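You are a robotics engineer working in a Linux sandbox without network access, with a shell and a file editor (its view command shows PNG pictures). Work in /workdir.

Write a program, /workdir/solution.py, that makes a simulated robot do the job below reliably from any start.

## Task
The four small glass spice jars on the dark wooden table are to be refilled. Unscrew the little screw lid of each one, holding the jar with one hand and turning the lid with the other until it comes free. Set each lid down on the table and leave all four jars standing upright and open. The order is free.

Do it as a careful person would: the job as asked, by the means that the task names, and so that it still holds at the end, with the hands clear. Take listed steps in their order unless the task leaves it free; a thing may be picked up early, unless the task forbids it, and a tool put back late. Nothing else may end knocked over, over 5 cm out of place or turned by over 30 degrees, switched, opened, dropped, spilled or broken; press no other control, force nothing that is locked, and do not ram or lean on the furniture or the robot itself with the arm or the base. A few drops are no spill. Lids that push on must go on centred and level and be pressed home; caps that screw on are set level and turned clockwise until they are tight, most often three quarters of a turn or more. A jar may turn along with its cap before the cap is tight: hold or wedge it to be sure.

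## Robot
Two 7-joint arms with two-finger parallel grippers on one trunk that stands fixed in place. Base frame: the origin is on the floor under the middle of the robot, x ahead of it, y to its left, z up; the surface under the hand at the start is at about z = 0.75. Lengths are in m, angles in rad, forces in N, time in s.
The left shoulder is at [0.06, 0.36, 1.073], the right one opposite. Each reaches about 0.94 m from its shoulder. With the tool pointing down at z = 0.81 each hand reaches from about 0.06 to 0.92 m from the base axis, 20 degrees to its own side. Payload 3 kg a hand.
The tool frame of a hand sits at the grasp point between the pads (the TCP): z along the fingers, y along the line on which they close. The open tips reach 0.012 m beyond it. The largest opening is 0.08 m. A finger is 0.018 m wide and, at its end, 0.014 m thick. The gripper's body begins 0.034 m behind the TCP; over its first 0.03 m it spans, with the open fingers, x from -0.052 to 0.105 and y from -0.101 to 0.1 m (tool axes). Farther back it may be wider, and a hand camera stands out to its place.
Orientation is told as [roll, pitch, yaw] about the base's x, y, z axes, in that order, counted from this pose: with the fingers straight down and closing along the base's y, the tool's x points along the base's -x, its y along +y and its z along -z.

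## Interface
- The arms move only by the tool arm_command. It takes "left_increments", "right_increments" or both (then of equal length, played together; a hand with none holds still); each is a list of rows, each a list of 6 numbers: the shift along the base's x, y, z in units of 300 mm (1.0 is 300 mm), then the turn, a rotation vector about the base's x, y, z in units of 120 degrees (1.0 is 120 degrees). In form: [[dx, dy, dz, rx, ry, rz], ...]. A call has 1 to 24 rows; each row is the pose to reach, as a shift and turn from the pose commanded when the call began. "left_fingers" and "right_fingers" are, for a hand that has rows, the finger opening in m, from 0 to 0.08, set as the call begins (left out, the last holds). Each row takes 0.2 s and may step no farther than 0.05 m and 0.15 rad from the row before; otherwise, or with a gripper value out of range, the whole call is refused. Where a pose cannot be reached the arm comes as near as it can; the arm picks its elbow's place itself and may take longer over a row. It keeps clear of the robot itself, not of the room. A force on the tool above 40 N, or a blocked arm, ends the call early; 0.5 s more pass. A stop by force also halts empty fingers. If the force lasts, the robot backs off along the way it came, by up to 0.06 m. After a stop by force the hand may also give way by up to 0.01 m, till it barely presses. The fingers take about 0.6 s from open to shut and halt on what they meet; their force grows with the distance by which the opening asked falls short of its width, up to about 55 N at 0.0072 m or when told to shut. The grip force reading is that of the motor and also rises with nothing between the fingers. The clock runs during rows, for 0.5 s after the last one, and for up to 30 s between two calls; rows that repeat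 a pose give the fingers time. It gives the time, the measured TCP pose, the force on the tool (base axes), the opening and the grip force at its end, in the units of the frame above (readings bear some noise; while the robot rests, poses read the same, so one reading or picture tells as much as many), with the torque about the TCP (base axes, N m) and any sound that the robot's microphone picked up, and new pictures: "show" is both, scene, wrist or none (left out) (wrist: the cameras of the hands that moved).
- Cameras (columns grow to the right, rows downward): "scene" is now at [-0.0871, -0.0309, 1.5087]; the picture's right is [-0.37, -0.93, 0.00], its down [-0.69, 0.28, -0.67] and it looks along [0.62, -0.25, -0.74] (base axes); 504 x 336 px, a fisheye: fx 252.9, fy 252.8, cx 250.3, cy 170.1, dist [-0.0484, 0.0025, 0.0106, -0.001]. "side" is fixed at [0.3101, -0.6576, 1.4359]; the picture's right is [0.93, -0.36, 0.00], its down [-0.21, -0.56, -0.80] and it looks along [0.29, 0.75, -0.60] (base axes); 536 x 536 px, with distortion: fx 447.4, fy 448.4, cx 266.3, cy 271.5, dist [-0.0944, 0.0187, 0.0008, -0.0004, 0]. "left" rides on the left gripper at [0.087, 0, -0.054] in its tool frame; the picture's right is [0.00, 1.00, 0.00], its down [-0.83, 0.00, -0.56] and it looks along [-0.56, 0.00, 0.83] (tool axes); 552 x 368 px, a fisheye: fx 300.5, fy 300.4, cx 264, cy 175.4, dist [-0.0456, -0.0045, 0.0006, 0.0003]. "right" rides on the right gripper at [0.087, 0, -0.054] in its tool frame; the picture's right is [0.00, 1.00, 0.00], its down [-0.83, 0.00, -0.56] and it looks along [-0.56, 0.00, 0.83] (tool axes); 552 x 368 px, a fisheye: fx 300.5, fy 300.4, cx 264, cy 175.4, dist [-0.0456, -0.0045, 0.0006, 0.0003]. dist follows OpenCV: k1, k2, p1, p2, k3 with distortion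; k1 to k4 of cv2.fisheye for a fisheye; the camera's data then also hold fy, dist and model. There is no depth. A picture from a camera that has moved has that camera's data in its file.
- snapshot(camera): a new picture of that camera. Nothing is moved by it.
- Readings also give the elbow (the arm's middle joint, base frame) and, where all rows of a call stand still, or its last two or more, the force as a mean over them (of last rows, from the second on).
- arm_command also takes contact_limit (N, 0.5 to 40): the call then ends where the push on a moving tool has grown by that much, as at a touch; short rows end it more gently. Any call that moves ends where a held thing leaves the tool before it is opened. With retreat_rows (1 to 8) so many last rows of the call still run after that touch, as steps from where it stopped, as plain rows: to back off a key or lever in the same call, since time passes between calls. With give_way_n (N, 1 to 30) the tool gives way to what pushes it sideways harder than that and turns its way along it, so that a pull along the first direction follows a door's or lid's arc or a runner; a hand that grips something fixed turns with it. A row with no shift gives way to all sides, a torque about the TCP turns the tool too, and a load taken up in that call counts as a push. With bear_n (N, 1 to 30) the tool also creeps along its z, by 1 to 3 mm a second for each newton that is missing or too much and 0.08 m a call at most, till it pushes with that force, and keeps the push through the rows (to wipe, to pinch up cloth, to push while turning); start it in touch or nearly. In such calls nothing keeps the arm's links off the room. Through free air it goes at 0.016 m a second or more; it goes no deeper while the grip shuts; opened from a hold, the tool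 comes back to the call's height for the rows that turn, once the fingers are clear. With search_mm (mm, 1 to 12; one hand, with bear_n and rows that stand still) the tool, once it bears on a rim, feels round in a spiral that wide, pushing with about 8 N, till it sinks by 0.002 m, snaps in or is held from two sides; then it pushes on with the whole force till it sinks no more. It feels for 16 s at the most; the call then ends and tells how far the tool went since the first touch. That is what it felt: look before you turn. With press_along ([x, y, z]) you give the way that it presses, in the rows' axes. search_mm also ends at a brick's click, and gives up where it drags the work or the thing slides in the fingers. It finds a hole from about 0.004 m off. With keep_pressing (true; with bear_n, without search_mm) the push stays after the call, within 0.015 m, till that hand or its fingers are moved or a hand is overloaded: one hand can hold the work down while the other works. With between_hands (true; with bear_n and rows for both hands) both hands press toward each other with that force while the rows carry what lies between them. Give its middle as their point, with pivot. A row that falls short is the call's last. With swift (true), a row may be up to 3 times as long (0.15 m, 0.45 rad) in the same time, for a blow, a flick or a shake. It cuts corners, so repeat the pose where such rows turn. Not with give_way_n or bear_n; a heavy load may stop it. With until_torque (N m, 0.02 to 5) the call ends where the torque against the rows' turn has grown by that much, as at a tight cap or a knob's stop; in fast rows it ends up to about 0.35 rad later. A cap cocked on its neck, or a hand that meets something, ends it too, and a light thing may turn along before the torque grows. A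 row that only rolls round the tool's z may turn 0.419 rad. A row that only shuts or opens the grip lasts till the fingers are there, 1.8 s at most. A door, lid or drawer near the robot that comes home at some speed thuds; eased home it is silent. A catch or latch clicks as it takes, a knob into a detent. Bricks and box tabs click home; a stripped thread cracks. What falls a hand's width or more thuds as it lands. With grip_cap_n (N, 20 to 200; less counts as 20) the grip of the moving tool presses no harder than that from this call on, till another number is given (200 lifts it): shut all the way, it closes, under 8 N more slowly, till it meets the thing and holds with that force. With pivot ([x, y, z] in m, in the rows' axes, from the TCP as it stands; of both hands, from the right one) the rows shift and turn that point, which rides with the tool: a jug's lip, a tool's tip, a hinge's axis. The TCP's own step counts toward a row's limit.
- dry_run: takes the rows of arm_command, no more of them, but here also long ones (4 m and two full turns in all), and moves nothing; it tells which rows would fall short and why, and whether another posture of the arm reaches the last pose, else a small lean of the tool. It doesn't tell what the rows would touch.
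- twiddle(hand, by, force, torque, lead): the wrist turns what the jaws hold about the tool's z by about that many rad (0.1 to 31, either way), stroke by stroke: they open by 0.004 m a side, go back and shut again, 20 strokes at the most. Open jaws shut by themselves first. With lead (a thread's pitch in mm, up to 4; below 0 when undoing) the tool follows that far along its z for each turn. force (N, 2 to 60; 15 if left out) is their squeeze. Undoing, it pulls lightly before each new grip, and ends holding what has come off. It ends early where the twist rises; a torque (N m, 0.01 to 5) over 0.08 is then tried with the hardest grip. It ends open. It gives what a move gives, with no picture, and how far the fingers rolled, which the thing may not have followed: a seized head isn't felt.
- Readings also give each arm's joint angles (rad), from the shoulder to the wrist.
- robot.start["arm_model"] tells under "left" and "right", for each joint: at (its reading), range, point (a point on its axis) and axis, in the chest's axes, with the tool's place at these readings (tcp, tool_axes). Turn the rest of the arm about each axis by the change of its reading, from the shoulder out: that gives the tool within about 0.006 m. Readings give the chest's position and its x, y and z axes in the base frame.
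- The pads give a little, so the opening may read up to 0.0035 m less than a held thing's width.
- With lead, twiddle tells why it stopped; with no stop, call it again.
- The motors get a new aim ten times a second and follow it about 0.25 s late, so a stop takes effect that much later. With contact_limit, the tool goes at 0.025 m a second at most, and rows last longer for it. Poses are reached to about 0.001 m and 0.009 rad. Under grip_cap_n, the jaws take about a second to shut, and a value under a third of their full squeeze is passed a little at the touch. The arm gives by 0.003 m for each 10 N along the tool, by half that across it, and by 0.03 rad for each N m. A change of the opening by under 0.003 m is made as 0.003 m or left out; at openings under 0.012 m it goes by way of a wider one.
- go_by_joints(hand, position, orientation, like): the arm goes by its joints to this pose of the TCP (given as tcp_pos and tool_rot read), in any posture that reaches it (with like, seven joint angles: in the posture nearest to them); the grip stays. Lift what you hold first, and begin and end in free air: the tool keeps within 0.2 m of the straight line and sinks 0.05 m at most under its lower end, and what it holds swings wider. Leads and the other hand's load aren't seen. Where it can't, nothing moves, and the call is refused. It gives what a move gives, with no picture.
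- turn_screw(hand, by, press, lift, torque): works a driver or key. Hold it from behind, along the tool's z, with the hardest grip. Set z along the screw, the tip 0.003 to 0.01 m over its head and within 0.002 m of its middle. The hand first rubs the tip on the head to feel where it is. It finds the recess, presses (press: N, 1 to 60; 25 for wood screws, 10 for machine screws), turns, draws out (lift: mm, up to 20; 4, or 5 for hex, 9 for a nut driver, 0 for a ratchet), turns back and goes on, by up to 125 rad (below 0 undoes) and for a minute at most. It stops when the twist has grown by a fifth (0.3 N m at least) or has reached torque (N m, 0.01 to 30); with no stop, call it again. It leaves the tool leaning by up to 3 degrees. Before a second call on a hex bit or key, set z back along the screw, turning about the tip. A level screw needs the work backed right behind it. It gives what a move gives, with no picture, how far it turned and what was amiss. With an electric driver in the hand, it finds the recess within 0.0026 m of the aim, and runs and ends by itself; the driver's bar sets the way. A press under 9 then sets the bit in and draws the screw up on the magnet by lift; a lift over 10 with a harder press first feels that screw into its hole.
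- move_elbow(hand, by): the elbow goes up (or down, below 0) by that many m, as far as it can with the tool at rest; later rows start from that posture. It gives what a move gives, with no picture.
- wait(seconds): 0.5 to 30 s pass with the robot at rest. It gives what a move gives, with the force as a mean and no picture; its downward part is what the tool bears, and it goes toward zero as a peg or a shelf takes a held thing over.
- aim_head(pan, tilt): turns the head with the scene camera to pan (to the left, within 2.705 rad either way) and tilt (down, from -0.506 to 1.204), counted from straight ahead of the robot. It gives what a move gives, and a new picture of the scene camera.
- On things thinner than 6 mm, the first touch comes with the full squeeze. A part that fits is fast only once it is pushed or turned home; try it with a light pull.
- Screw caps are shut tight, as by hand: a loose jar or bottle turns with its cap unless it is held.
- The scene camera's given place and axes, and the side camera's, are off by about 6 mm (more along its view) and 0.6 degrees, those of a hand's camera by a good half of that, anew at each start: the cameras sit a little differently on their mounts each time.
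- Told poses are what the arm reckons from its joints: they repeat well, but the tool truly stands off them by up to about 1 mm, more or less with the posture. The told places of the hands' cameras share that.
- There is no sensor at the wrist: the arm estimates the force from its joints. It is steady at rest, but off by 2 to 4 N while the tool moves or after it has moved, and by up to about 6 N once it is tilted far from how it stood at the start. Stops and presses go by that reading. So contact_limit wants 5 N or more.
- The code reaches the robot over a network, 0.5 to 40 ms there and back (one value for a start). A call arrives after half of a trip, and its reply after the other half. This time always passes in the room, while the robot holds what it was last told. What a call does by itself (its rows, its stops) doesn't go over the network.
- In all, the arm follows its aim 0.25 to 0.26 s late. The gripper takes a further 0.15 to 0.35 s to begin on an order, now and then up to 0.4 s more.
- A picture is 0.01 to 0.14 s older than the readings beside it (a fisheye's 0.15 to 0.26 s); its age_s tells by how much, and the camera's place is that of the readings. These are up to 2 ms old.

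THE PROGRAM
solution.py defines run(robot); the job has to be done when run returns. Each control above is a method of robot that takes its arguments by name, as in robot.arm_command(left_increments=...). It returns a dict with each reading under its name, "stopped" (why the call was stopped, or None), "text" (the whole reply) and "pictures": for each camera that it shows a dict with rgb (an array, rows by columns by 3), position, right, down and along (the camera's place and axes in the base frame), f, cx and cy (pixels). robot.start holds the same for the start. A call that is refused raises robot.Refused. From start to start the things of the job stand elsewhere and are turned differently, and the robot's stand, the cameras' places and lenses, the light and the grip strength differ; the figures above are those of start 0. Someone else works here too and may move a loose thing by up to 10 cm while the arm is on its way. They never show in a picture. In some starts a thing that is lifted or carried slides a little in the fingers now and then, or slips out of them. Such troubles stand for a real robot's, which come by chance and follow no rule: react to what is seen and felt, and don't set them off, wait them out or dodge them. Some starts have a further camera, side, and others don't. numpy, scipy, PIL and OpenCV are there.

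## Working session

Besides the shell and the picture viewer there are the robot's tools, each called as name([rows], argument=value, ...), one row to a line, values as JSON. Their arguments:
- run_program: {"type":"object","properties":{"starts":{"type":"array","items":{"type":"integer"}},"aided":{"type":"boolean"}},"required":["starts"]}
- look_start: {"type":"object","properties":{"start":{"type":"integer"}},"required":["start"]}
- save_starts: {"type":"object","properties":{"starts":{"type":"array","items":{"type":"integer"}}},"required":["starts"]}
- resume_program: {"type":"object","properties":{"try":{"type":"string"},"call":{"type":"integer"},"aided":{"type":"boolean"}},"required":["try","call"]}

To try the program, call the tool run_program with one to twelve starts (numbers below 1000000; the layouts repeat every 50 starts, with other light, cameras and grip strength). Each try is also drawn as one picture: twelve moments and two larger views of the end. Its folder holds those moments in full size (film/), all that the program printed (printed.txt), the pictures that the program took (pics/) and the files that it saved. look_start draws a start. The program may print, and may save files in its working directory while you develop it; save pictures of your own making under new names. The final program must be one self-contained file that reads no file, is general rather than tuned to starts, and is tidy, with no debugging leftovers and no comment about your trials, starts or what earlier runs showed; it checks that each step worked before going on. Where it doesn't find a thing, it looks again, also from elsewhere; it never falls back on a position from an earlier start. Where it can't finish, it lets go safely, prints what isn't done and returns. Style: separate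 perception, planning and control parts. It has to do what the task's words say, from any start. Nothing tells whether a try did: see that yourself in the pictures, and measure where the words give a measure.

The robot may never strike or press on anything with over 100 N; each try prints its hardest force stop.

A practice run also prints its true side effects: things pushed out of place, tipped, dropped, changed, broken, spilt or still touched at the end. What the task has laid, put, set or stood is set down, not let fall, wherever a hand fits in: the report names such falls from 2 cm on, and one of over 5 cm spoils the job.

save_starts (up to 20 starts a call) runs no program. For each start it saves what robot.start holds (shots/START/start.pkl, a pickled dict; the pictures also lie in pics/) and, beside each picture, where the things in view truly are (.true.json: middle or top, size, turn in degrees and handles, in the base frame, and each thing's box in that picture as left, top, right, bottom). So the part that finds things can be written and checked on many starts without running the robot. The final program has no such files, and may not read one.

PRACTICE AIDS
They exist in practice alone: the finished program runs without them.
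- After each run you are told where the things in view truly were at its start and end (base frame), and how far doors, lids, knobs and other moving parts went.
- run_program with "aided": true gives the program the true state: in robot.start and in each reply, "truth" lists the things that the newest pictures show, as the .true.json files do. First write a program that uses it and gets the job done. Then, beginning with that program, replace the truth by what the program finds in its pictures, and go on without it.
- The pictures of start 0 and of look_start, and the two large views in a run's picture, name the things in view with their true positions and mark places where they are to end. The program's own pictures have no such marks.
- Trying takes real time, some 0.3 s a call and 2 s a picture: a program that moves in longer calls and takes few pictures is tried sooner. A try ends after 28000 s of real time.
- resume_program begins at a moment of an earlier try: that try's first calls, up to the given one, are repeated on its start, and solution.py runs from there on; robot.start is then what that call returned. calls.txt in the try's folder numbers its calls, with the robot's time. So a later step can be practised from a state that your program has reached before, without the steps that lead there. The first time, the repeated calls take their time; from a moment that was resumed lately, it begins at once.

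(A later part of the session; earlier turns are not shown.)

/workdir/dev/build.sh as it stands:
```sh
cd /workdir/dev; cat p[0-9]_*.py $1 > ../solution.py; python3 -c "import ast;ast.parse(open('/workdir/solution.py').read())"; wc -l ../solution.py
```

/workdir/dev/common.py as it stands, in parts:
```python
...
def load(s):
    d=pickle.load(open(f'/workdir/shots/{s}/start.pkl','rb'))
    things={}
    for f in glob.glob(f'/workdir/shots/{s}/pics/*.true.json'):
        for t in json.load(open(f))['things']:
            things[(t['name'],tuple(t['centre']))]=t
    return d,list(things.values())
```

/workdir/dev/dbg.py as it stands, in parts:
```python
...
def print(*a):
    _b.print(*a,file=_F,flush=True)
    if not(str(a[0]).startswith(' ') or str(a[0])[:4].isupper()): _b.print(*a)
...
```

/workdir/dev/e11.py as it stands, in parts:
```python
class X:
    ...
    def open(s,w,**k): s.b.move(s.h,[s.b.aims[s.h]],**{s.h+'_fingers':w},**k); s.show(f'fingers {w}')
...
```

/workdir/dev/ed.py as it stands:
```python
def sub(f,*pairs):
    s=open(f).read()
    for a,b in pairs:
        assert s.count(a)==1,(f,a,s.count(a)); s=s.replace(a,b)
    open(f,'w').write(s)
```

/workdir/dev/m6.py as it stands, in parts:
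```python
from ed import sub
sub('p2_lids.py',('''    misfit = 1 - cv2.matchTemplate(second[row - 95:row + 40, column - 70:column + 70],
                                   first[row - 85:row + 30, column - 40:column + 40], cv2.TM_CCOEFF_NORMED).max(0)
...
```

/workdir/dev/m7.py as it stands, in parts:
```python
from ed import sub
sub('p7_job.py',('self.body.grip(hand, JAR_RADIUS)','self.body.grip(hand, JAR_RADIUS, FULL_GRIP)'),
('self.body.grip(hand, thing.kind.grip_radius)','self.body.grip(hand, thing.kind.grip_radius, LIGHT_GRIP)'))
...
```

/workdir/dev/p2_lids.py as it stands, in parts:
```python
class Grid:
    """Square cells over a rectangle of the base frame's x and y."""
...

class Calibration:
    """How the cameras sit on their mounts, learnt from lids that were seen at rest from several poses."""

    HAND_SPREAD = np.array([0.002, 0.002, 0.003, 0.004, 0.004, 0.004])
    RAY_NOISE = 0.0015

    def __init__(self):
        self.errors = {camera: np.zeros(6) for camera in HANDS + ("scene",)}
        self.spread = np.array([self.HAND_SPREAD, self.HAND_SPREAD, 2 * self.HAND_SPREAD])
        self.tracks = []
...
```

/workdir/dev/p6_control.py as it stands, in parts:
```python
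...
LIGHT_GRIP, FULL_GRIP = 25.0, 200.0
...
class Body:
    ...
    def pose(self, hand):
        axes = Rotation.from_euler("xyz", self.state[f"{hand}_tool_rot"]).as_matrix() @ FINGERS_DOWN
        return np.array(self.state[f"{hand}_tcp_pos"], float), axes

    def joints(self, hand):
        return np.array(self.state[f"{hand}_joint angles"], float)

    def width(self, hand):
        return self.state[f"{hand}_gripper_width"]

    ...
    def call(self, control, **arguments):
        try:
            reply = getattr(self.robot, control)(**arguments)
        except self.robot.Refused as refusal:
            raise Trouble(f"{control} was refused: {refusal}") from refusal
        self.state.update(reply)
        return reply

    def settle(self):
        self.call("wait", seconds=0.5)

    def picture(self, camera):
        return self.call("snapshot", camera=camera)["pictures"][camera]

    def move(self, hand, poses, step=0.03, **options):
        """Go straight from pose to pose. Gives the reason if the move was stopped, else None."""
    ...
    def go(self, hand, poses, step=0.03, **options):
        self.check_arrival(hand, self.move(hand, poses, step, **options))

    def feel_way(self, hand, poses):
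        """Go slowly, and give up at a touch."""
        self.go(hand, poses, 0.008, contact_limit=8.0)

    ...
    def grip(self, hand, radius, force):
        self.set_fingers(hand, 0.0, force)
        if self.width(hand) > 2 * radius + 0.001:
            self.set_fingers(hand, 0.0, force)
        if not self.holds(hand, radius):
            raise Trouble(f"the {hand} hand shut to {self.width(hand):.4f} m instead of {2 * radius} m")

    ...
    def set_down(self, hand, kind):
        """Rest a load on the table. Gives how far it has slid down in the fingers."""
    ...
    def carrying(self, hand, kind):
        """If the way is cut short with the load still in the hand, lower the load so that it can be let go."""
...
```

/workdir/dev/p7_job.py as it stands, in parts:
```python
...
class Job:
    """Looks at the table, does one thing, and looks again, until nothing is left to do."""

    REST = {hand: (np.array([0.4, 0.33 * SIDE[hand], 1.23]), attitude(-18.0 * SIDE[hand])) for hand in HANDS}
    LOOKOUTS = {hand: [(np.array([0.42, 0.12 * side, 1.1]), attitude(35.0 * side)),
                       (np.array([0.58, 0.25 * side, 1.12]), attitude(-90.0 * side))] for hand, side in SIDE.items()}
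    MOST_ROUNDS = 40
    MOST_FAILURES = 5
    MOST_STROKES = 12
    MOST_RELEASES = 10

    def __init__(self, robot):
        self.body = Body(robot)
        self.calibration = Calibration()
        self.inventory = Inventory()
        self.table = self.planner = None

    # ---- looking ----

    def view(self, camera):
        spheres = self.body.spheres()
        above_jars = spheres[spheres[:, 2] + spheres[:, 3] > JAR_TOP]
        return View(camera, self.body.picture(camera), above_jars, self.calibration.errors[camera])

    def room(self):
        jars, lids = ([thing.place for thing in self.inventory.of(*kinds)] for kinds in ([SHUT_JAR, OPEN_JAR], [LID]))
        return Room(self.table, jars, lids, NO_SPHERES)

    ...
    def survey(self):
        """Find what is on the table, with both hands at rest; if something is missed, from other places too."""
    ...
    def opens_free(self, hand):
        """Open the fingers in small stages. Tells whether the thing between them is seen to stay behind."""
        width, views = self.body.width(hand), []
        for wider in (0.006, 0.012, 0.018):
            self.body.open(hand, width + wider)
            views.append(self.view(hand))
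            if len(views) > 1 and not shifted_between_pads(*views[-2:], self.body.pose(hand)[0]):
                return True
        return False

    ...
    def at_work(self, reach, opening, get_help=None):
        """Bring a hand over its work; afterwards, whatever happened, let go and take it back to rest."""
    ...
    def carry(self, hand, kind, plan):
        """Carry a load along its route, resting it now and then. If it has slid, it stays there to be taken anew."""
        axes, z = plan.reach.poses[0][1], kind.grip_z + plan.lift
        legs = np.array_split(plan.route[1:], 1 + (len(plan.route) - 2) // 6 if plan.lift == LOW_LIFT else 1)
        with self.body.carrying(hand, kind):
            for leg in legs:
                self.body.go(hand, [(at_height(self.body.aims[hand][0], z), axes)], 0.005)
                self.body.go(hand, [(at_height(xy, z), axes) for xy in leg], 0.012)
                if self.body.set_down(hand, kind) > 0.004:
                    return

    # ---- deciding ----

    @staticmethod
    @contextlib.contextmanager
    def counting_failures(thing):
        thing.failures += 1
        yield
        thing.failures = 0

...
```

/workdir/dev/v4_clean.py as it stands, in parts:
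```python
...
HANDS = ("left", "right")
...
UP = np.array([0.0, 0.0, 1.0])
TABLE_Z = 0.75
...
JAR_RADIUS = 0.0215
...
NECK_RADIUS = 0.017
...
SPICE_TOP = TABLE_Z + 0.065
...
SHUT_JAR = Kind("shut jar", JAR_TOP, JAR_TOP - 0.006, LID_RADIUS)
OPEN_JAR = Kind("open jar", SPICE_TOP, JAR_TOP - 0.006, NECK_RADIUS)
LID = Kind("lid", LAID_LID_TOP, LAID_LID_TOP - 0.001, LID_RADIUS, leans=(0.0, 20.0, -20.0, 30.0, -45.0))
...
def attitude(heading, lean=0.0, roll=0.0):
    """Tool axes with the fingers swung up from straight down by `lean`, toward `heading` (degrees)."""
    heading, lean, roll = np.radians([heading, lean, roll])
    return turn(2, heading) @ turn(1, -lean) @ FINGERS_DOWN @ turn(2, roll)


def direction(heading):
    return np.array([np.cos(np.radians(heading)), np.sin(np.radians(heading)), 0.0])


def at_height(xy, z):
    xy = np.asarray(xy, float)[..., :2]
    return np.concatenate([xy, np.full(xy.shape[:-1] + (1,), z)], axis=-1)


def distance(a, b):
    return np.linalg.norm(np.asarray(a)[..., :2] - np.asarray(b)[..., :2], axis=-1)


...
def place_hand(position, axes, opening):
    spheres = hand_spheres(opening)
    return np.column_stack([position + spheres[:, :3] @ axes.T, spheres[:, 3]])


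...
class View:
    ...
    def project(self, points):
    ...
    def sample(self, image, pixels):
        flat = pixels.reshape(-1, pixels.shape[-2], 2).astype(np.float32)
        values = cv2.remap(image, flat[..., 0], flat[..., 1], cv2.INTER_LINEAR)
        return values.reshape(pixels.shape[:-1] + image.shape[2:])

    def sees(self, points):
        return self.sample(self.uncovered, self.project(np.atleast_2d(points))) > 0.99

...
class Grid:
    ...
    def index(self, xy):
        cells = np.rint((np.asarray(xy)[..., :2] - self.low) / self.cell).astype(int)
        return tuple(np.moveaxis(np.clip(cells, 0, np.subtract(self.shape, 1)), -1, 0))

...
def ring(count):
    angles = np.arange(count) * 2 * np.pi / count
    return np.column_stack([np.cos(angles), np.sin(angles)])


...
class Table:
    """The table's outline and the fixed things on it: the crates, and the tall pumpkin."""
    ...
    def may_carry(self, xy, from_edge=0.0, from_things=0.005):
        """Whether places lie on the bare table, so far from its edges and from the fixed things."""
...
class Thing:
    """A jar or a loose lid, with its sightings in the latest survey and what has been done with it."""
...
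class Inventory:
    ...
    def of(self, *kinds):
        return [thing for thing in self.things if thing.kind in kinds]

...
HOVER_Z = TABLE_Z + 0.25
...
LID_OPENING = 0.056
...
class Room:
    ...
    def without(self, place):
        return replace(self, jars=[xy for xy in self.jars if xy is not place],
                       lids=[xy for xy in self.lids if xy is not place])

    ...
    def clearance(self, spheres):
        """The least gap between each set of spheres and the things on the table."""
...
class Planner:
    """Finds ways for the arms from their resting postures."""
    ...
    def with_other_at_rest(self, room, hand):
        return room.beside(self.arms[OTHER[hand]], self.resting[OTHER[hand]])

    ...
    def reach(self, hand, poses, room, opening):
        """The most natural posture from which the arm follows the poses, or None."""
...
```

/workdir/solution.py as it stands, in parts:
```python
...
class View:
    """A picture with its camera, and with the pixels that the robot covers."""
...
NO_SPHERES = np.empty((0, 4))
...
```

```bash
cd /workdir/dev && cat ed.py && cat > m8.py <<'E'
from ed import sub
sub('p2_lids.py',('''class Calibration:
''','''def foot_offset(upright, upright_grasp, view, grasp):
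    """How far the foot of a jar that is held by its top is from under the hand, told by how it looked when upright."""
    facing = at_height(upright.position - upright_grasp, 0.0) / distance(upright.position, upright_grasp)
    across, height = np.meshgrid(np.linspace(-0.026, 0.026, 14), np.linspace(-0.012, 0.07, 36))
    bulge = np.sqrt((JAR_RADIUS ** 2 - across ** 2).clip(0))
    face = np.outer(bulge, facing) + np.outer(across, np.cross(UP, facing)) + np.outer(height, UP)
    offsets = Grid.around([0.0, 0.0], 0.06, 0.003).points.reshape(-1, 2)
    leans = Rotation.from_rotvec(np.cross(at_height(offsets, 0.0), UP) / (grasp[2] - TABLE_Z))
    feet = at_height(grasp[:2] + offsets, TABLE_Z) + np.outer(NECK_RADIUS * np.sin(leans.magnitude()), UP)
    then, now = at_height(upright_grasp, TABLE_Z) + face, feet[:, None] + face @ leans.inv().as_matrix()
    seen = (upright.sees(then) & view.sees(now))[..., None]

    def pattern(source, points):
        tints = source.sample(np.dstack(source.tints(2.0)) * np.float32([1.0, 2.5, 2.5]), source.project(points))
        tints = seen * (tints - (seen * tints).sum(1, keepdims=True) / seen.sum(1, keepdims=True).clip(1))
        return tints / np.linalg.norm(tints, axis=(1, 2), keepdims=True).clip(1e-6)

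    match = (pattern(upright, then) * pattern(view, now)).sum((1, 2))
    return offsets[np.argmax(match * (seen.mean((1, 2)) > 0.4))]


class Calibration:
'''))
sub('p7_job.py',('''        with self.body.carrying(hand, kind):
            for leg in legs:
''','''        upright = self.view(hand), self.body.pose(hand)[0]
        with self.body.carrying(hand, kind):
            for leg in legs:
'''),('''                if self.body.set_down(hand, kind) > 0.004:
                    return
''','''                slid = self.body.set_down(hand, kind) > 0.004
                leant = kind is not LID and self.stand_up(hand, kind, upright)
                if slid or leant:
                    return

    def stand_up(self, hand, kind, upright):
        """While a jar leans in the fingers, press its foot lightly and bring its top over it. Tells whether it leant."""
        for attempt in range(self.MOST_RIGHTINGS):
            position, axes = self.body.pose(hand)[0], self.body.aims[hand][1]
            offset = at_height(foot_offset(*upright, self.view(hand), position), 0.0)
            if np.linalg.norm(offset) < 0.008:
                return attempt > 0
            pressed = position - 0.002 * UP
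            self.body.go(hand, [(pressed, axes), (pressed + offset, axes), (pressed + offset + 0.006 * UP, axes)], 0.004)
            self.body.set_down(hand, kind)
        return True
'''),('''    MOST_RELEASES = 10
''','''    MOST_RELEASES = 10
    MOST_RIGHTINGS = 4
'''),('for wider in (0.006, 0.012, 0.018):','for wider in (0.006, 0.012, 0.018, 0.024, 0.03):'))
E
python3 m8.py; cat > e12.py <<'E'

import pickle
def run(robot):
    rng=np.random.default_rng(int(1000*robot.start['left_tcp_pos'][0]+robot.start['time']))
    job=Job(robot); b=job.body; data=[]
    for hand in HANDS: b.go(hand,[job.REST[hand]],0.04)
    b.call("aim_head",pan=0.0,tilt=0.85)
    job.planner=Planner(b.arms,{h:b.joints(h) for h in HANDS}); b.settle()
    views=[job.view(c) for c in HANDS+("scene",)]; job.table=Table(views)
    kind=OPEN_JAR if robot.start['time']>100 else SHUT_JAR
    job.inventory.things=[Thing(kind,np.array(t['centre'][:2])) for t in b.state['truth'] if t['name']=='spice jar']
    job.survey()
    def truth(h):
        p=b.pose(h)[0]
        t=[t for t in b.state['truth'] if t['name']=='spice jar' and distance(t['centre'],p)<0.045]
        return t[0] if t else None
    real=foot_offset
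    def logged(u,ug,v,g):
        o=real(u,ug,v,g); t=truth(v.camera)
        data.append(dict(u=u.picture,ug=ug,um=u.uncovered,v=v.picture,g=g,vm=v.uncovered,t=t,t0=t0,lean=lean))
        tr=(np.array(t['centre'])-g-(np.array(t0['centre'])-ug))[:2]*1.95 if t else np.zeros(2)
        print('     est',np.round(1000*o),'true',np.round(1000*tr),'tilt',t and t['tilt'],'w',b.width(v.camera))
        return o
    run.__globals__['foot_offset']=logged
    try:
      for jar in job.inventory.of(kind):
        around=job.room().without(jar.place)
        for lean in rng.permutation(kind.leans)[:3]:
            found=None
            for heading in rng.permutation(np.arange(-120.,121,20)):
                ax=attitude(heading,lean); grip=at_height(jar.place,kind.grip_z)
                if around.clearance(place_hand(grip,ax,0.07))<0.03 or not job.table.may_carry(jar.place,0.06,0.05): continue
                for hand in HANDS:
                    found=found or job.planner.reach(hand,[(at_height(grip,HOVER_Z),ax),(grip,ax)],job.planner.with_other_at_rest(around,hand),0.056)
                if found: break
            if not found: continue
            try:
              with job.at_work(found,LID_OPENING) as h:
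                b.go(h,[(grip+0.04*UP,ax)],0.02); b.feel_way(h,[(grip,ax)]); b.grip(h,kind.grip_radius,LIGHT_GRIP)
                upright=job.view(h),b.pose(h)[0]; t0=truth(h)
                b.open(h,0.05); b.go(h,[(grip+0.006*UP,ax)]); b.grip(h,kind.grip_radius,LIGHT_GRIP)
                d=direction(heading+rng.choice([0,180])+rng.uniform(-35,35))*rng.uniform(0.02,0.042)
                print(kind.name,'lean',lean,'heading',heading,'drag',np.round(1000*d[:2]))
                b.move(h,[(grip+0.0035*UP,ax),(grip+0.0035*UP+d,ax),(grip+0.009*UP+d,ax)],0.006)
                b.set_down(h,kind)
                job.stand_up(h,kind,upright)
                jar.place=b.pose(h)[0][:2]
            except Trouble as e: print('TROUBLE',e)
            b.picture('scene')
            t=min((t for t in b.state['truth'] if t['name']=='spice jar'),key=lambda t:distance(t['centre'],jar.place))
            print('   end tilt',t['tilt'])
            jar.place=np.array(t['centre'][:2])
            if t['tilt']>10: break
    finally:
        for d in data:
            d['um']=d['um'].astype(np.uint8); d['vm']=d['vm'].astype(np.uint8)
        pickle.dump(data,open('lean.pkl','wb'))
E
sh build.sh e12.py
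```

```text
def sub(f,*pairs):
    s=open(f).read()
    for a,b in pairs:
        assert s.count(a)==1,(f,a,s.count(a)); s=s.replace(a,b)
    open(f,'w').write(s)
1730 ../solution.py
```

run_program(starts=[748,725,733], aided=true)

```text
start 748: the program ran to its end; ended at 354 s after 284 calls; force stops 0; side effects: spice jar was pushed out of place; picture: runs/061_start748/film.png
truly, at the start (base frame, m): spice jar middle [0.466, -0.012, 0.8], turned 25.0 degrees; spice jar middle [0.414, -0.199, 0.8], turned -78.0 degrees; spice jar middle [0.643, -0.189, 0.8], turned -131.0 degrees; spice jar middle [0.66, 0.115, 0.8], turned -172.0 degrees; lid middle [0.66, 0.115, 0.844], turned -172.0 degrees; lid middle [0.466, -0.012, 0.844], turned 25.0 degrees; lid middle [0.414, -0.199, 0.844], turned -78.0 degrees; lid middle [0.643, -0.189, 0.844], turned -131.0 degrees; quince middle [0.839, 0.148, 0.795], turned -175.0 degrees; quince middle [0.841, 0.245, 0.797], turned -159.0 degrees; pumpkin middle [0.504, 0.404, 0.837], turned -92.0 degrees; walnut middle [0.855, -0.068, 0.771], turned -80.0 degrees; quince middle [0.932, 0.144, 0.797], turned -23.0 degrees; walnut middle [0.833, -0.109, 0.772], turned -100.0 degrees; quince middle [0.845, 0.339, 0.797], turned -57.0 degrees; walnut middle [0.901, -0.025, 0.772], turned 66.0 degrees
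truly, at the end (base frame, m): spice jar middle [0.471, 0.0, 0.8], turned 21.0 degrees; spice jar middle [0.399, -0.206, 0.8], turned -81.0 degrees; spice jar middle [0.596, -0.187, 0.8], turned -131.0 degrees; spice jar middle [0.555, 0.143, 0.8], turned -176.0 degrees; lid middle [0.399, -0.206, 0.844], turned -81.0 degrees; pumpkin middle [0.504, 0.404, 0.837], turned -92.0 degrees
shut jar lean 35.0 heading -60.0 drag [ 29. -16.]
     est [-9. 15.] true [-9. 13.] tilt 9 w 0.0384
     est [0. 0.] true [-0.  2.] tilt 1 w 0.0384
   end tilt 0
shut jar lean 20.0 heading 100.0 drag [-17.  20.]
     est [ 3. -9.] true [  4. -10.] tilt 6 w 0.038
     est [ 0. -3.] true [ 1. -2.] tilt 1 w 0.038
   end tilt 0
shut jar lean 0.0 heading -60.0 drag [-13.  20.]
     est [  9. -15.] true [  8. -15.] tilt 10 w 0.0382
     est [ 3. -3.] true [ 1. -2.] tilt 1 w 0.0382
   end tilt 0
shut jar lean 0.0 heading -20.0 drag [-30.  16.]
     est [ 21. -12.] true [24. -9.] tilt 16 w 0.0388
     est [3. 0.] true [4. 2.] tilt 2 w 0.0384
   end tilt 0
shut jar lean 35.0 heading -120.0 drag [-22. -13.]
     est [3. 3.] true [3. 2.] tilt 2 w 0.0386
   end tilt 0
shut jar lean 20.0 heading 120.0 drag [ 23. -16.]
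     est [-9. 12.] true [-10.  11.] tilt 9 w 0.0384
     est [-3.  0.] true [-2.  1.] tilt 2 w 0.0384
   end tilt 0
shut jar lean 0.0 heading 100.0 drag [-18.  27.]
     est [  6. -21.] true [  5. -22.] tilt 13 w 0.038
     est [ 3. -3.] true [ 1. -4.] tilt 2 w 0.038
   end tilt 0
shut jar lean 35.0 heading 40.0 drag [-40.  -6.]
     est [0. 3.] true [3. 2.] tilt 1 w 0.0384
   end tilt 0
shut jar lean -20.0 heading 0.0 drag [38.  9.]
     est [-24.  -3.] true [-29.  -3.] tilt 18 w 0.0382
     est [-9.  0.] true [-8. -1.] tilt 6 w 0.0382
     est [-3.  0.] true [-2.  0.] tilt 2 w 0.0382
   end tilt 0
shut jar lean 20.0 heading 0.0 drag [33.  7.]
     est [-27.   0.] true [-28.  -0.] tilt 17 w 0.0382
     est [-27.   0.] true [-28.  -0.] tilt 17 w 0.0382
     est [-27.   0.] true [-28.  -1.] tilt 17 w 0.0382
     est [-27.   0.] true [-28.   1.] tilt 17 w 0.0382
   end tilt 0
shut jar lean 35.0 heading 100.0 drag [ 1. 33.]
     est [  3. -27.] true [  1. -25.] tilt 16 w 0.0388
     est [ 0. -3.] true [-1. -2.] tilt 1 w 0.0384
   end tilt 0
shut jar lean 0.0 heading -80.0 drag [-5. 39.]
     est [  6. -27.] true [  5. -25.] tilt 19 w 0.0382
     est [0. 0.] true [1. 1.] tilt 3 w 0.038
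   end tilt 0

start 725: the program ran to its end; ended at 205 s after 160 calls; force stops 0; side effects: spice jar was pushed out of place; picture: runs/061_start725/film.png
truly, at the start (base frame, m): spice jar middle [0.575, -0.045, 0.8], turned 179.0 degrees; spice jar middle [0.414, -0.242, 0.8], turned 150.0 degrees; spice jar middle [0.569, 0.291, 0.8], turned -137.0 degrees; spice jar middle [0.529, 0.066, 0.8], turned 77.0 degrees; lid middle [0.569, 0.291, 0.844], turned -137.0 degrees; lid middle [0.575, -0.045, 0.844], turned 179.0 degrees; lid middle [0.414, -0.242, 0.844], turned 150.0 degrees; lid middle [0.529, 0.066, 0.844], turned 77.0 degrees; pumpkin middle [0.486, 0.462, 0.837], turned -89.0 degrees; walnut middle [0.861, -0.159, 0.771], turned 31.0 degrees; walnut middle [0.847, -0.113, 0.771], turned -179.0 degrees; walnut middle [0.846, -0.03, 0.772], turned -96.0 degrees; walnut middle [0.883, -0.082, 0.771], turned 30.0 degrees; walnut middle [0.903, -0.127, 0.771], turned -169.0 degrees; walnut middle [0.888, -0.032, 0.771], turned -169.0 degrees; walnut middle [0.931, -0.092, 0.771], turned 19.0 degrees
truly, at the end (base frame, m): spice jar middle [0.585, -0.032, 0.8], turned 179.0 degrees; spice jar middle [0.397, -0.213, 0.8], turned 150.0 degrees; spice jar middle [0.569, 0.291, 0.8], turned -137.0 degrees; spice jar middle [0.473, 0.047, 0.8], turned 81.0 degrees; lid middle [0.397, -0.213, 0.844], turned 150.0 degrees; lid middle [0.569, 0.291, 0.844], turned -137.0 degrees; pumpkin middle [0.486, 0.462, 0.837], turned -89.0 degrees
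shut jar lean -20.0 heading -60.0 drag [  2. -27.]
     est [-3.  3.] true [-1.  4.] tilt 3 w 0.0385
   end tilt 0
shut jar lean 0.0 heading 120.0 drag [-0. 24.]
     est [0. 0.] true [-0. -1.] tilt 0 w 0.0385
   end tilt 0
shut jar lean 20.0 heading 60.0 drag [13. 18.]
     est [-3. -3.] true [-2. -3.] tilt 3 w 0.0385
   end tilt 0
TROUBLE the left hand did not arrive: stopped in row 4 (left hand): the force on the tool changed by as much as was asked; the commanded pose now lies on the row's line, as far along as the tool got
   end tilt 0
shut jar lean -20.0 heading 100.0 drag [-18.  31.]
     est [0. 0.] true [ 1. -3.] tilt 1 w 0.0382
   end tilt 0
shut jar lean 20.0 heading -100.0 drag [-19. -31.]
     est [ 3. 21.] true [ 5. 18.] tilt 13 w 0.0382
     est [3. 6.] true [4. 3.] tilt 5 w 0.0382
   end tilt 0
shut jar lean -20.0 heading 60.0 drag [-34. -21.]
     est [-3. -3.] true [1. 2.] tilt 0 w 0.0385
   end tilt 0
shut jar lean 35.0 heading -100.0 drag [-5. 22.]
     est [-3. -9.] true [ -3. -14.] tilt 0 w 0.0382
     est [-3. -9.] true [ -4. -13.] tilt 1 w 0.038
     est [-3. -3.] true [-3. -7.] tilt 4 w 0.038
   end tilt 0

start 733: the program ran to its end; ended at 144 s after 116 calls; force stops 0; side effects: none; picture: runs/061_start733/film.png
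truly, at the start (base frame, m): spice jar middle [0.435, 0.217, 0.8], turned 104.0 degrees; spice jar middle [0.627, -0.255, 0.8], turned 6.0 degrees; spice jar middle [0.544, 0.011, 0.8], turned -92.0 degrees; spice jar middle [0.811, -0.001, 0.8], turned 137.0 degrees; lid middle [0.627, -0.255, 0.844], turned 6.0 degrees; lid middle [0.435, 0.217, 0.844], turned 104.0 degrees; lid middle [0.544, 0.011, 0.844], turned -92.0 degrees; pumpkin middle [0.52, 0.502, 0.837], turned -83.0 degrees; lid middle [0.811, -0.001, 0.844], turned 137.0 degrees; quince middle [0.891, 0.302, 0.795], turned -166.0 degrees; quince middle [0.879, 0.398, 0.797], turned -150.0 degrees; quince middle [0.868, 0.491, 0.797], turned -48.0 degrees; walnut middle [0.941, 0.091, 0.771], turned -71.0 degrees; quince middle [0.984, 0.313, 0.797], turned -14.0 degrees; walnut middle [0.926, 0.047, 0.772], turned -91.0 degrees; quince crate middle [0.919, 0.45, 0.8], turned -83.0 degrees
truly, at the end (base frame, m): spice jar middle [0.435, 0.217, 0.8], turned 104.0 degrees; spice jar middle [0.627, -0.255, 0.8], turned 6.0 degrees; spice jar middle [0.545, 0.019, 0.8], turned -92.0 degrees; spice jar middle [0.836, 0.02, 0.8], turned 137.0 degrees; lid middle [0.435, 0.217, 0.844], turned 104.0 degrees
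shut jar lean 20.0 heading -120.0 drag [-2. 32.]
     est [-3. -3.] true [-1. -1.] tilt 2 w 0.0383
   end tilt 0
shut jar lean 0.0 heading 20.0 drag [31. -3.]
     est [-15.  -3.] true [-16.  -4.] tilt 10 w 0.0386
     est [-3.  0.] true [-3. -1.] tilt 3 w 0.0386
   end tilt 0
shut jar lean 35.0 heading 40.0 drag [-23. -32.]
     est [15. 15.] true [13. 14.] tilt 11 w 0.0383
     est [3. 3.] true [1. 2.] tilt 2 w 0.0383
   end tilt 0
shut jar lean 35.0 heading 20.0 drag [22. 15.]
     est [-15.  -6.] true [-16.  -6.] tilt 11 w 0.0386
     est [-3.  0.] true [-2. -1.] tilt 2 w 0.0386
   end tilt 0
shut jar lean 20.0 heading 0.0 drag [21. 13.]
     est [0. 0.] true [-0.  2.] tilt 0 w 0.0383
   end tilt 0
```

```bash
cd /workdir/dev && cat > m9.py <<'E'
from ed import sub
s=open('p7_job.py').read()
a=s.index('                slid = self.body.set_down(hand, kind) > 0.004'); b=s.index('    # ---- deciding ----')
s=s[:a]+'''                slide = self.body.set_down(hand, kind)
                if kind is not LID:
                    self.stand_up(hand, kind, upright)
                if slide > 0.004:
                    return

    def stand_up(self, hand, kind, upright):
        """While a jar leans in the fingers, press its foot on the table, bring its top over it, and set it down anew."""
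        for attempt in range(self.MOST_RIGHTINGS):
            position, axes = self.body.pose(hand)[0], self.body.aims[hand][1]
            offset = at_height(foot_offset(*upright, self.view(hand), position), 0.0)
            if np.linalg.norm(offset) < 0.008:
                return
            pressed, lifted = position - (0.003 + 0.001 * attempt) * UP, position + 0.004 * UP
            self.body.go(hand, [(point, axes) for point in (pressed, pressed + offset, lifted + offset, lifted)], 0.004)
            self.body.set_down(hand, kind)

'''+s[b:]
open('p7_job.py','w').write(s)
E
python3 m9.py; sh build.sh e12.py; tail -n 1 ../runs/054_start748/calls.txt ../runs/054_start736/calls.txt ../runs/053_start705/calls.txt
```

```text
1730 ../solution.py
==> ../runs/054_start748/calls.txt <==
277 414.9 s snapshot

==> ../runs/054_start736/calls.txt <==
365 552.1 s snapshot

==> ../runs/053_start705/calls.txt <==
277 414.4 s snapshot
```

run_program(starts=[748], aided=true)

```text
start 748: the program ran to its end; ended at 287 s after 228 calls; force stops 0; side effects: none; picture: runs/062_start748/film.png
truly, at the start (base frame, m): spice jar middle [0.466, -0.012, 0.8], turned 25.0 degrees; spice jar middle [0.414, -0.199, 0.8], turned -78.0 degrees; spice jar middle [0.643, -0.189, 0.8], turned -131.0 degrees; spice jar middle [0.66, 0.115, 0.8], turned -172.0 degrees; lid middle [0.66, 0.115, 0.844], turned -172.0 degrees; lid middle [0.466, -0.012, 0.844], turned 25.0 degrees; lid middle [0.414, -0.199, 0.844], turned -78.0 degrees; lid middle [0.643, -0.189, 0.844], turned -131.0 degrees; quince middle [0.839, 0.148, 0.795], turned -175.0 degrees; quince middle [0.841, 0.245, 0.797], turned -159.0 degrees; pumpkin middle [0.504, 0.404, 0.837], turned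 -92.0 degrees; walnut middle [0.855, -0.068, 0.771], turned -80.0 degrees; quince middle [0.932, 0.144, 0.797], turned -23.0 degrees; walnut middle [0.833, -0.109, 0.772], turned -100.0 degrees; quince middle [0.845, 0.339, 0.797], turned -57.0 degrees; walnut middle [0.901, -0.025, 0.772], turned 66.0 degrees
truly, at the end (base frame, m): spice jar middle [0.466, 0.012, 0.8], turned 22.0 degrees; spice jar middle [0.437, -0.204, 0.8], turned -82.0 degrees; spice jar middle [0.618, -0.161, 0.8], turned -131.0 degrees; spice jar middle [0.692, 0.122, 0.8], turned -173.0 degrees; lid middle [0.437, -0.204, 0.844], turned -82.0 degrees; pumpkin middle [0.504, 0.404, 0.837], turned -92.0 degrees
shut jar lean 35.0 heading -60.0 drag [ 29. -16.]
     est [-9. 15.] true [-11.  18.] tilt 13 w 0.0386
     est [-3.  6.] true [-2.  4.] tilt 3 w 0.0384
   end tilt 0
shut jar lean 20.0 heading 100.0 drag [-17.  20.]
     est [  3. -12.] true [  2. -13.] tilt 8 w 0.0382
     est [0. 0.] true [ 0. -3.] tilt 1 w 0.038
   end tilt 0
shut jar lean 0.0 heading -60.0 drag [-13.  20.]
     est [  6. -12.] true [  8. -12.] tilt 9 w 0.0382
     est [ 3. -3.] true [ 2. -2.] tilt 2 w 0.0382
   end tilt 0
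shut jar lean 0.0 heading -20.0 drag [-30.  16.]
     est [ 21. -15.] true [26. -8.] tilt 17 w 0.0388
     est [3. 3.] true [7. 4.] tilt 3 w 0.0384
   end tilt 0
shut jar lean 35.0 heading 20.0 drag [25. -5.]
     est [-18.   0.] true [-19.  -2.] tilt 12 w 0.0384
     est [-3.  0.] true [-4. -2.] tilt 2 w 0.0382
   end tilt 0
shut jar lean 20.0 heading 120.0 drag [ 23. -16.]
     est [-9. 12.] true [-13.  19.] tilt 1 w 0.0378
     est [-3.  0.] true [-5.  8.] tilt 9 w 0.0378
   end tilt 0
shut jar lean 0.0 heading 100.0 drag [-18.  27.]
     est [0. 0.] true [ 0. -1.] tilt 0 w 0.038
   end tilt 0
shut jar lean 35.0 heading 40.0 drag [-40.  -6.]
     est [3. 3.] true [4. 2.] tilt 2 w 0.0384
   end tilt 0
shut jar lean -20.0 heading 0.0 drag [38.  9.]
     est [-21.   0.] true [-27.  -1.] tilt 16 w 0.0382
     est [-6.  0.] true [-8. -1.] tilt 5 w 0.0382
   end tilt 0
shut jar lean 20.0 heading 0.0 drag [33.  7.]
     est [-30.   0.] true [-27.   1.] tilt 17 w 0.0384
     est [0. 0.] true [-2.  0.] tilt 1 w 0.0384
   end tilt 0
```

resume_program(try="054_start748", call=277, aided=true)

```text
start 748: the program ran to its end; ended at 789 s after 268 calls; force stops 0; side effects: none; picture: runs/063_start748/film.png
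truly, at the start (base frame, m): spice jar middle [0.466, -0.012, 0.8], turned 25.0 degrees; spice jar middle [0.414, -0.199, 0.8], turned -78.0 degrees; spice jar middle [0.643, -0.189, 0.8], turned -131.0 degrees; spice jar middle [0.66, 0.115, 0.8], turned -172.0 degrees; lid middle [0.66, 0.115, 0.844], turned -172.0 degrees; lid middle [0.466, -0.012, 0.844], turned 25.0 degrees; lid middle [0.414, -0.199, 0.844], turned -78.0 degrees; lid middle [0.643, -0.189, 0.844], turned -131.0 degrees; quince middle [0.839, 0.148, 0.795], turned -175.0 degrees; quince middle [0.841, 0.245, 0.797], turned -159.0 degrees; pumpkin middle [0.504, 0.404, 0.837], turned -92.0 degrees; walnut middle [0.855, -0.068, 0.771], turned -80.0 degrees; quince middle [0.932, 0.144, 0.797], turned -23.0 degrees; walnut middle [0.833, -0.109, 0.772], turned -100.0 degrees; quince middle [0.845, 0.339, 0.797], turned -57.0 degrees; walnut middle [0.901, -0.025, 0.772], turned 66.0 degrees
truly, at the end (base frame, m): spice jar middle [0.457, -0.043, 0.8], turned 26.0 degrees; spice jar middle [0.429, -0.102, 0.8], turned -85.0 degrees; spice jar middle [0.678, -0.152, 0.8], turned -140.0 degrees; spice jar middle [0.64, 0.151, 0.8], turned -166.0 degrees; pumpkin middle [0.504, 0.404, 0.837], turned -92.0 degrees
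open jar lean 20.0 heading 40.0 drag [-11. -39.]
     est [0. 0.] true [-1.  1.] tilt 0 w 0.0322
   end tilt 0
open jar lean -20.0 heading 120.0 drag [ 15. -18.]
     est [-12.  18.] true [-11.  17.] tilt 13 w 0.0332
     est [0. 0.] true [-0.  1.] tilt 0 w 0.0332
   end tilt 0
open jar lean 0.0 heading 20.0 drag [-31.   2.]
     est [21.  6.] true [21.  5.] tilt 14 w 0.0332
     est [ 0. -3.] true [ 1. -2.] tilt 0 w 0.0332
   end tilt 0
open jar lean 20.0 heading 60.0 drag [20. 32.]
     est [-21. -24.] true [-16. -27.] tilt 20 w 0.0322
     est [-3. -3.] true [-2. -4.] tilt 3 w 0.0322
   end tilt 0
open jar lean 0.0 heading 120.0 drag [ 2. 26.]
     est [0. 0.] true [0. 0.] tilt 1 w 0.0322
   end tilt 0
open jar lean -20.0 heading -100.0 drag [-8. 36.]
     est [ -3. -24.] true [ -4. -26.] tilt 17 w 0.0332
     est [-3. -9.] true [-0. -4.] tilt 2 w 0.033
     est [-30. -33.] true [0. 4.] tilt 3 w 0.0328
     est [ 6. 24.] true [ 5. 29.] tilt 20 w 0.0322
   end tilt 0
open jar lean 0.0 heading -100.0 drag [22. 33.]
     est [ -6. -21.] true [ -7. -25.] tilt 17 w 0.0332
     est [ 0. -6.] true [-1. -7.] tilt 4 w 0.0332
   end tilt 0
open jar lean 20.0 heading 0.0 drag [34. -6.]
     est [0. 0.] true [-1.  0.] tilt 1 w 0.0322
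   end tilt 0
open jar lean 35.0 heading -40.0 drag [-21.  18.]
     est [ 18. -15.] true [ 16. -14.] tilt 16 w 0.0328
     est [3. 0.] true [2. 0.] tilt 2 w 0.0328
   end tilt 0
open jar lean 20.0 heading 0.0 drag [-30.  -1.]
     est [27.  0.] true [38.  1.] tilt 7 w 0.0322
     est [3. 0.] true [14. -0.] tilt 9 w 0.0322
   end tilt 0
open jar lean 35.0 heading 40.0 drag [10. 38.]
     est [-15. -15.] true [-14. -16.] tilt 13 w 0.0332
     est [0. 0.] true [-2. -2.] tilt 1 w 0.0332
   end tilt 0
```

resume_program(try="054_start736", call=365, aided=true)

```text
start 736: the program ran to its end; ended at 897 s after 258 calls; force stops 0; side effects: none; picture: runs/064_start736/film.png
truly, at the start (base frame, m): spice jar middle [0.465, -0.033, 0.8], turned -128.0 degrees; spice jar middle [0.571, -0.036, 0.8], turned 164.0 degrees; spice jar middle [0.529, 0.245, 0.8], turned -59.0 degrees; spice jar middle [0.683, -0.168, 0.8], turned -180.0 degrees; lid middle [0.683, -0.168, 0.844], turned -180.0 degrees; lid middle [0.529, 0.245, 0.844], turned -59.0 degrees; lid middle [0.571, -0.036, 0.844], turned 164.0 degrees; lid middle [0.465, -0.033, 0.844], turned -128.0 degrees; walnut middle [0.856, -0.174, 0.771], turned 31.0 degrees; walnut middle [0.842, -0.128, 0.771], turned -178.0 degrees; quince middle [0.83, 0.212, 0.795], turned -171.0 degrees; pumpkin middle [0.478, 0.445, 0.837], turned -88.0 degrees; quince middle [0.825, 0.308, 0.797], turned -155.0 degrees; walnut middle [0.899, -0.142, 0.771], turned -169.0 degrees; walnut middle [0.878, -0.097, 0.771], turned 30.0 degrees; walnut middle [0.841, -0.045, 0.772], turned -96.0 degrees
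truly, at the end (base frame, m): spice jar middle [0.468, 0.01, 0.8], turned -125.0 degrees; spice jar middle [0.579, -0.074, 0.8], turned 165.0 degrees; spice jar middle [0.539, 0.224, 0.8], turned -55.0 degrees; spice jar middle [0.592, -0.118, 0.8], turned 175.0 degrees; pumpkin middle [0.478, 0.445, 0.837], turned -88.0 degrees
open jar lean -20.0 heading -120.0 drag [17. 33.]
     est [ -9. -21.] true [-17. -26.] tilt 20 w 0.0332
     est [-6. -6.] true [-9. -8.] tilt 7 w 0.0332
     est [-3.  0.] true [-3.  1.] tilt 2 w 0.0332
   end tilt 0
open jar lean 0.0 heading -40.0 drag [-20.  32.]
     est [ 18. -18.] true [ 19. -18.] tilt 17 w 0.0331
     est [ 3. -3.] true [ 2. -3.] tilt 2 w 0.0328
   end tilt 0
open jar lean 35.0 heading -80.0 drag [  9. -22.]
     est [-6. 18.] true [-5. 21.] tilt 13 w 0.0324
     est [0. 6.] true [-2.  5.] tilt 4 w 0.0322
   end tilt 0
open jar lean -20.0 heading -80.0 drag [ -2. -28.]
     est [-6. 18.] true [-4. 19.] tilt 12 w 0.0332
     est [0. 3.] true [0. 3.] tilt 2 w 0.033
   end tilt 0
open jar lean 0.0 heading 120.0 drag [  3. -20.]
     est [-6. 15.] true [-7. 12.] tilt 10 w 0.0323
     est [0. 0.] true [-1. -1.] tilt 0 w 0.0322
   end tilt 0
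open jar lean 0.0 heading 80.0 drag [-7. 19.]
     est [  0. -12.] true [ -1. -11.] tilt 7 w 0.0323
     est [-3. -3.] true [-3. -2.] tilt 1 w 0.0323
   end tilt 0
open jar lean 20.0 heading 100.0 drag [ 18. -33.]
     est [-12.  27.] true [-9. 30.] tilt 20 w 0.0332
     est [-3.  3.] true [-2.  5.] tilt 3 w 0.0329
   end tilt 0
open jar lean -20.0 heading 80.0 drag [ 3. 24.]
     est [ -3. -18.] true [ -3. -20.] tilt 13 w 0.0323
     est [ 0. -6.] true [-1. -6.] tilt 3 w 0.0322
   end tilt 0
open jar lean 0.0 heading 100.0 drag [-24.  31.]
     est [ -3. -18.] true [  1. -20.] tilt 13 w 0.0325
     est [-3. -6.] true [ 0. -7.] tilt 4 w 0.0323
   end tilt 0
open jar lean -20.0 heading -40.0 drag [-42.   6.]
     est [ 21. -27.] true [ 20. -11.] tilt 15 w 0.0329
     est [0. 0.] true [-0.  3.] tilt 1 w 0.0329
   end tilt 0
open jar lean 20.0 heading 100.0 drag [ 3. 22.]
     est [  3. -21.] true [-25.  79.] tilt 0 w 0.0323
     est [ 0. -3.] true [-24.  79.] tilt 0 w 0.0323
   end tilt 0
```

```bash
cd /workdir/dev && cat > t_lean.py <<'E'
import sys,glob,pickle,time,numpy as np
sys.path.insert(0,'/workdir')
from solution import *
D=[d for f in sorted(glob.glob('/workdir/runs/*/lean.pkl')) for d in pickle.load(open(f,'rb'))]
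def mk(p,m):
    v=View('left',p,NO_SPHERES); v.uncovered=m.astype(np.float32); return v
def est(upright, upright_grasp, view, grasp, top=0.07, prior=0.0, blur=2.0, sprior=0.0,low=-0.012):
    facing = at_height(upright.position - upright_grasp, 0.0) / distance(upright.position, upright_grasp)
    aside=np.cross(UP, facing)
    across, height = np.meshgrid(np.linspace(-0.026, 0.026, 14), np.linspace(low, top, 36))
    bulge = np.sqrt((JAR_RADIUS ** 2 - across ** 2).clip(0))
    face = np.outer(bulge, facing) + np.outer(across, aside) + np.outer(height, UP)
    swing,cock,shift=(a.reshape(-1,1)*0.003 for a in np.mgrid[-18:19,-6:7,-4:5])
    offsets=swing*facing+cock*aside
    leans = Rotation.from_rotvec(np.cross(offsets, UP) / (grasp[2] - TABLE_Z))
    feet = at_height(grasp + offsets+shift*facing, TABLE_Z) + np.outer(NECK_RADIUS * np.sin(leans.magnitude()), UP)
    then, now = at_height(upright_grasp, TABLE_Z) + face, feet[:, None] + face @ leans.inv().as_matrix()
    seen = (upright.sees(then) & view.sees(now))[..., None]
    def pattern(source, points):
        tints = source.sample(np.dstack(source.tints(blur)) * np.float32([1.0, 2.5, 2.5]), source.project(points))
        tints = seen * (tints - (seen * tints).sum(1, keepdims=True) / seen.sum(1, keepdims=True).clip(1))
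        return tints / np.linalg.norm(tints, axis=(1, 2), keepdims=True).clip(1e-6)
    match = (pattern(upright, then) * pattern(view, now)).sum((1, 2))* (seen.mean((1, 2)) > 0.4)
    return match,swing[:,0],cock[:,0],shift[:,0],facing,aside
def one(d):
    u,v=mk(d['u'],d['um']),mk(d['v'],d['vm'])
    return [est(u,d['ug'],v,d['g'],top=t) for t in (0.07,0.09)]
if __name__=='__main__':
    from multiprocessing import Pool
    t=time.time(); R=Pool(4).map(one,D); print(len(D),time.time()-t)
    pickle.dump(R,open('lean_scores.pkl','wb'))
    for k in (0,1):
      for pr,sp,cp in ((0,0,0),(1,0,1),(1,2,2),(2,4,3),(2,100,3)):
        errs=[];bad=[]
        for i,(d,r) in enumerate(zip(D,R)):
            m,sw,co,sh,f,a=r[k]; j=np.argmax(m-pr*abs(sw)-sp*abs(sh)-cp*abs(co))
            e=np.degrees(np.hypot(sw[j],co[j])/0.103)-d['t']['tilt']; errs.append(e)
            if abs(e)>4: bad.append((i,int(d['lean']),d['t']['tilt'],int(1000*sw[j]),int(1000*co[j]),int(1000*sh[j]),round(float(m[j]),2)))
        print(k,pr,sp,cp,'rms',np.sqrt(np.mean(np.square(errs))).round(2),bad)
E
nproc; python3 t_lean.py
```

```text
2
105 38.313164949417114
0 0 0 0 rms 4.41 [(15, 35, 11, 12, 3, 3, 0.85), (18, 35, 9, 6, 0, 6, 0.89), (32, -20, 18, 24, 0, 0, 0.78), (43, 35, 13, 12, 0, 6, 0.85), (57, -20, 16, 21, 0, 0, 0.81), (62, -20, 13, -15, 0, -3, 0.77), (70, -20, 2, 54, 0, 12, 0.63), (71, -20, 3, 54, 0, 12, 0.63), (83, -20, 7, -3, 3, -3, 0.88), (87, 35, 13, 9, 0, 3, 0.74), (99, 0, 13, 15, -6, 3, 0.69), (103, 20, 0, 18, 0, 3, 0.94)]
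0 1 0 1 rms 4.83 [(15, 35, 11, 12, 3, 3, 0.85), (18, 35, 9, 3, 0, 9, 0.89), (32, -20, 18, 15, 0, 3, 0.78), (39, 35, 16, 18, -3, 6, 0.85), (43, 35, 13, 3, 0, 12, 0.85), (57, -20, 16, 21, 0, 0, 0.81), (62, -20, 13, -9, 0, -6, 0.77), (70, -20, 2, 54, 0, 12, 0.63), (71, -20, 3, 54, 0, 12, 0.63), (83, -20, 7, -3, 3, -3, 0.88), (87, 35, 13, 9, 0, 3, 0.74), (97, -20, 13, 12, 0, 3, 0.92), (99, 0, 13, 6, 0, 12, 0.69), (103, 20, 0, 18, 0, 3, 0.94)]
0 1 2 2 rms 4.58 [(18, 35, 9, 6, 0, 6, 0.89), (32, -20, 18, 15, 0, 3, 0.78), (43, 35, 13, 12, 0, 6, 0.85), (57, -20, 16, 21, 0, 0, 0.81), (62, -20, 13, -15, 0, -3, 0.77), (70, -20, 2, 54, 0, 12, 0.63), (71, -20, 3, 54, 0, 12, 0.63), (83, -20, 7, -3, 3, -3, 0.88), (87, 35, 13, 9, 0, 3, 0.74), (99, 0, 13, 6, 0, 12, 0.69), (103, 20, 0, 18, 0, 3, 0.94)]
0 2 4 3 rms 3.77 [(8, 35, 1, -9, 3, 0, 0.93), (18, 35, 9, 6, 0, 6, 0.89), (32, -20, 18, 15, 0, 3, 0.78), (43, 35, 13, 12, 0, 6, 0.85), (57, -20, 16, 21, 0, 0, 0.81), (62, -20, 13, -15, 0, -3, 0.77), (71, -20, 3, 54, 0, 12, 0.63), (72, -20, 20, 27, 0, 0, 0.76), (73, 0, 17, -21, 3, 0, 0.85), (76, 35, 16, -21, 0, 0, 0.83), (79, 20, 9, 0, 0, -3, 0.88), (83, -20, 7, -3, 3, -3, 0.88), (87, 35, 13, 9, 0, 3, 0.74), (103, 20, 0, 21, 0, 0, 0.93)]
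0 2 100 3 rms 2.72 [(7, 35, 0, -9, 0, 0, 0.94), (8, 35, 1, -9, 3, 0, 0.93), (32, -20, 18, 21, 0, 0, 0.78), (53, 20, 1, -12, -3, 0, 0.86), (54, 20, 9, -3, 0, 0, 0.81), (57, -20, 16, 21, 0, 0, 0.81), (72, -20, 20, 27, 0, 0, 0.76), (73, 0, 17, -21, 3, 0, 0.85), (76, 35, 16, -21, 0, 0, 0.83), (78, 20, 7, -24, 0, 0, 0.78), (79, 20, 9, -3, 0, 0, 0.87), (82, -20, 20, -21, 0, 0, 0.46), (103, 20, 0, 21, 0, 0, 0.93)]
1 0 0 0 rms 3.39 [(32, -20, 18, 21, 0, 0, 0.85), (57, -20, 16, 21, 0, 0, 0.87), (62, -20, 13, -15, 0, -3, 0.83), (71, -20, 3, 54, 0, 12, 0.61), (76, 35, 16, -21, 0, 0, 0.76), (87, 35, 13, 12, 0, 3, 0.72), (99, 0, 13, 12, -6, 6, 0.69), (103, 20, 0, 18, 0, 3, 0.92)]
1 1 0 1 rms 2.64 [(32, -20, 18, 21, 0, 0, 0.85), (43, 35, 13, 15, 0, 3, 0.83), (57, -20, 16, 21, 0, 0, 0.87), (62, -20, 13, -15, 0, -3, 0.83), (66, 20, 20, 18, 0, 12, 0.78), (72, -20, 20, 27, 0, 0, 0.8), (76, 35, 16, -12, 0, -3, 0.75), (87, 35, 13, 12, 0, 3, 0.72), (97, -20, 13, 12, 0, 3, 0.95), (99, 0, 13, 12, -6, 6, 0.69), (103, 20, 0, 18, 0, 3, 0.92)]
1 1 2 2 rms 2.48 [(32, -20, 18, 21, 0, 0, 0.85), (57, -20, 16, 21, 0, 0, 0.87), (62, -20, 13, -15, 0, -3, 0.83), (72, -20, 20, 27, 0, 0, 0.8), (76, 35, 16, -12, 0, -3, 0.75), (79, 20, 9, 6, 0, -9, 0.91), (87, 35, 13, 12, 0, 3, 0.72), (97, -20, 13, 12, 0, 3, 0.95), (99, 0, 13, 12, -6, 6, 0.69), (103, 20, 0, 18, 0, 3, 0.92)]
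1 2 4 3 rms 2.65 [(32, -20, 18, 21, 0, 0, 0.85), (57, -20, 16, 21, 0, 0, 0.87), (62, -20, 13, -15, 0, -3, 0.83), (69, -20, 17, -21, 0, 0, 0.69), (72, -20, 20, 27, 0, 0, 0.8), (73, 0, 17, -21, 3, 0, 0.85), (76, 35, 16, -12, 0, -3, 0.75), (79, 20, 9, 3, 0, -6, 0.89), (87, 35, 13, 12, 0, 3, 0.72), (97, -20, 13, 12, 0, 3, 0.95), (99, 0, 13, 12, -6, 6, 0.69), (103, 20, 0, 18, 0, 3, 0.92)]
1 2 100 3 rms 3.31 [(7, 35, 0, -9, 0, 0, 0.91), (8, 35, 1, -9, 3, 0, 0.89), (32, -20, 18, 21, 0, 0, 0.85), (41, 0, 19, -3, 0, 0, 0.66), (53, 20, 1, -12, -3, 0, 0.73), (54, 20, 9, -3, 0, 0, 0.68), (57, -20, 16, 21, 0, 0, 0.87), (69, -20, 17, -21, 0, 0, 0.69), (72, -20, 20, 27, 0, 0, 0.8), (73, 0, 17, -21, 3, 0, 0.85), (76, 35, 16, -21, 0, 0, 0.76), (78, 20, 7, -24, 0, 0, 0.75), (79, 20, 9, -3, 0, 0, 0.86), (82, -20, 20, -18, 0, 0, 0.49), (103, 20, 0, 21, 0, 0, 0.9)]
```

```bash
cd /workdir/dev && cat > t_l2.py <<'E'
from t_lean import *
from PIL import Image
ims=[]
for i in map(int,sys.argv[1:]):
    d=D[i]; row=[]
    for p,m,g in ((d['u'],d['um'],d['ug']),(d['v'],d['vm'],d['g'])):
        v=mk(p,m); im=(p['rgb']*(0.55+0.45*m[...,None])).astype(np.uint8).copy()
        for z in (TABLE_Z,SPICE_TOP):
            for q in v.project(at_height(g[:2]+JAR_RADIUS*ring(40),z)): cv2.circle(im,(int(q[0]),int(q[1])),1,(0,255,0),-1)
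        cv2.putText(im,f"{i} tilt {d['t']['tilt']}",(125,20),0,0.6,(255,255,0),1); row.append(im[:,120:410])
    ims.append(np.vstack(row))
Image.fromarray(np.hstack(ims)).save('t.png')
E
python3 t_l2.py 71 82 32 76 87 41
```

```text
(no output)
```

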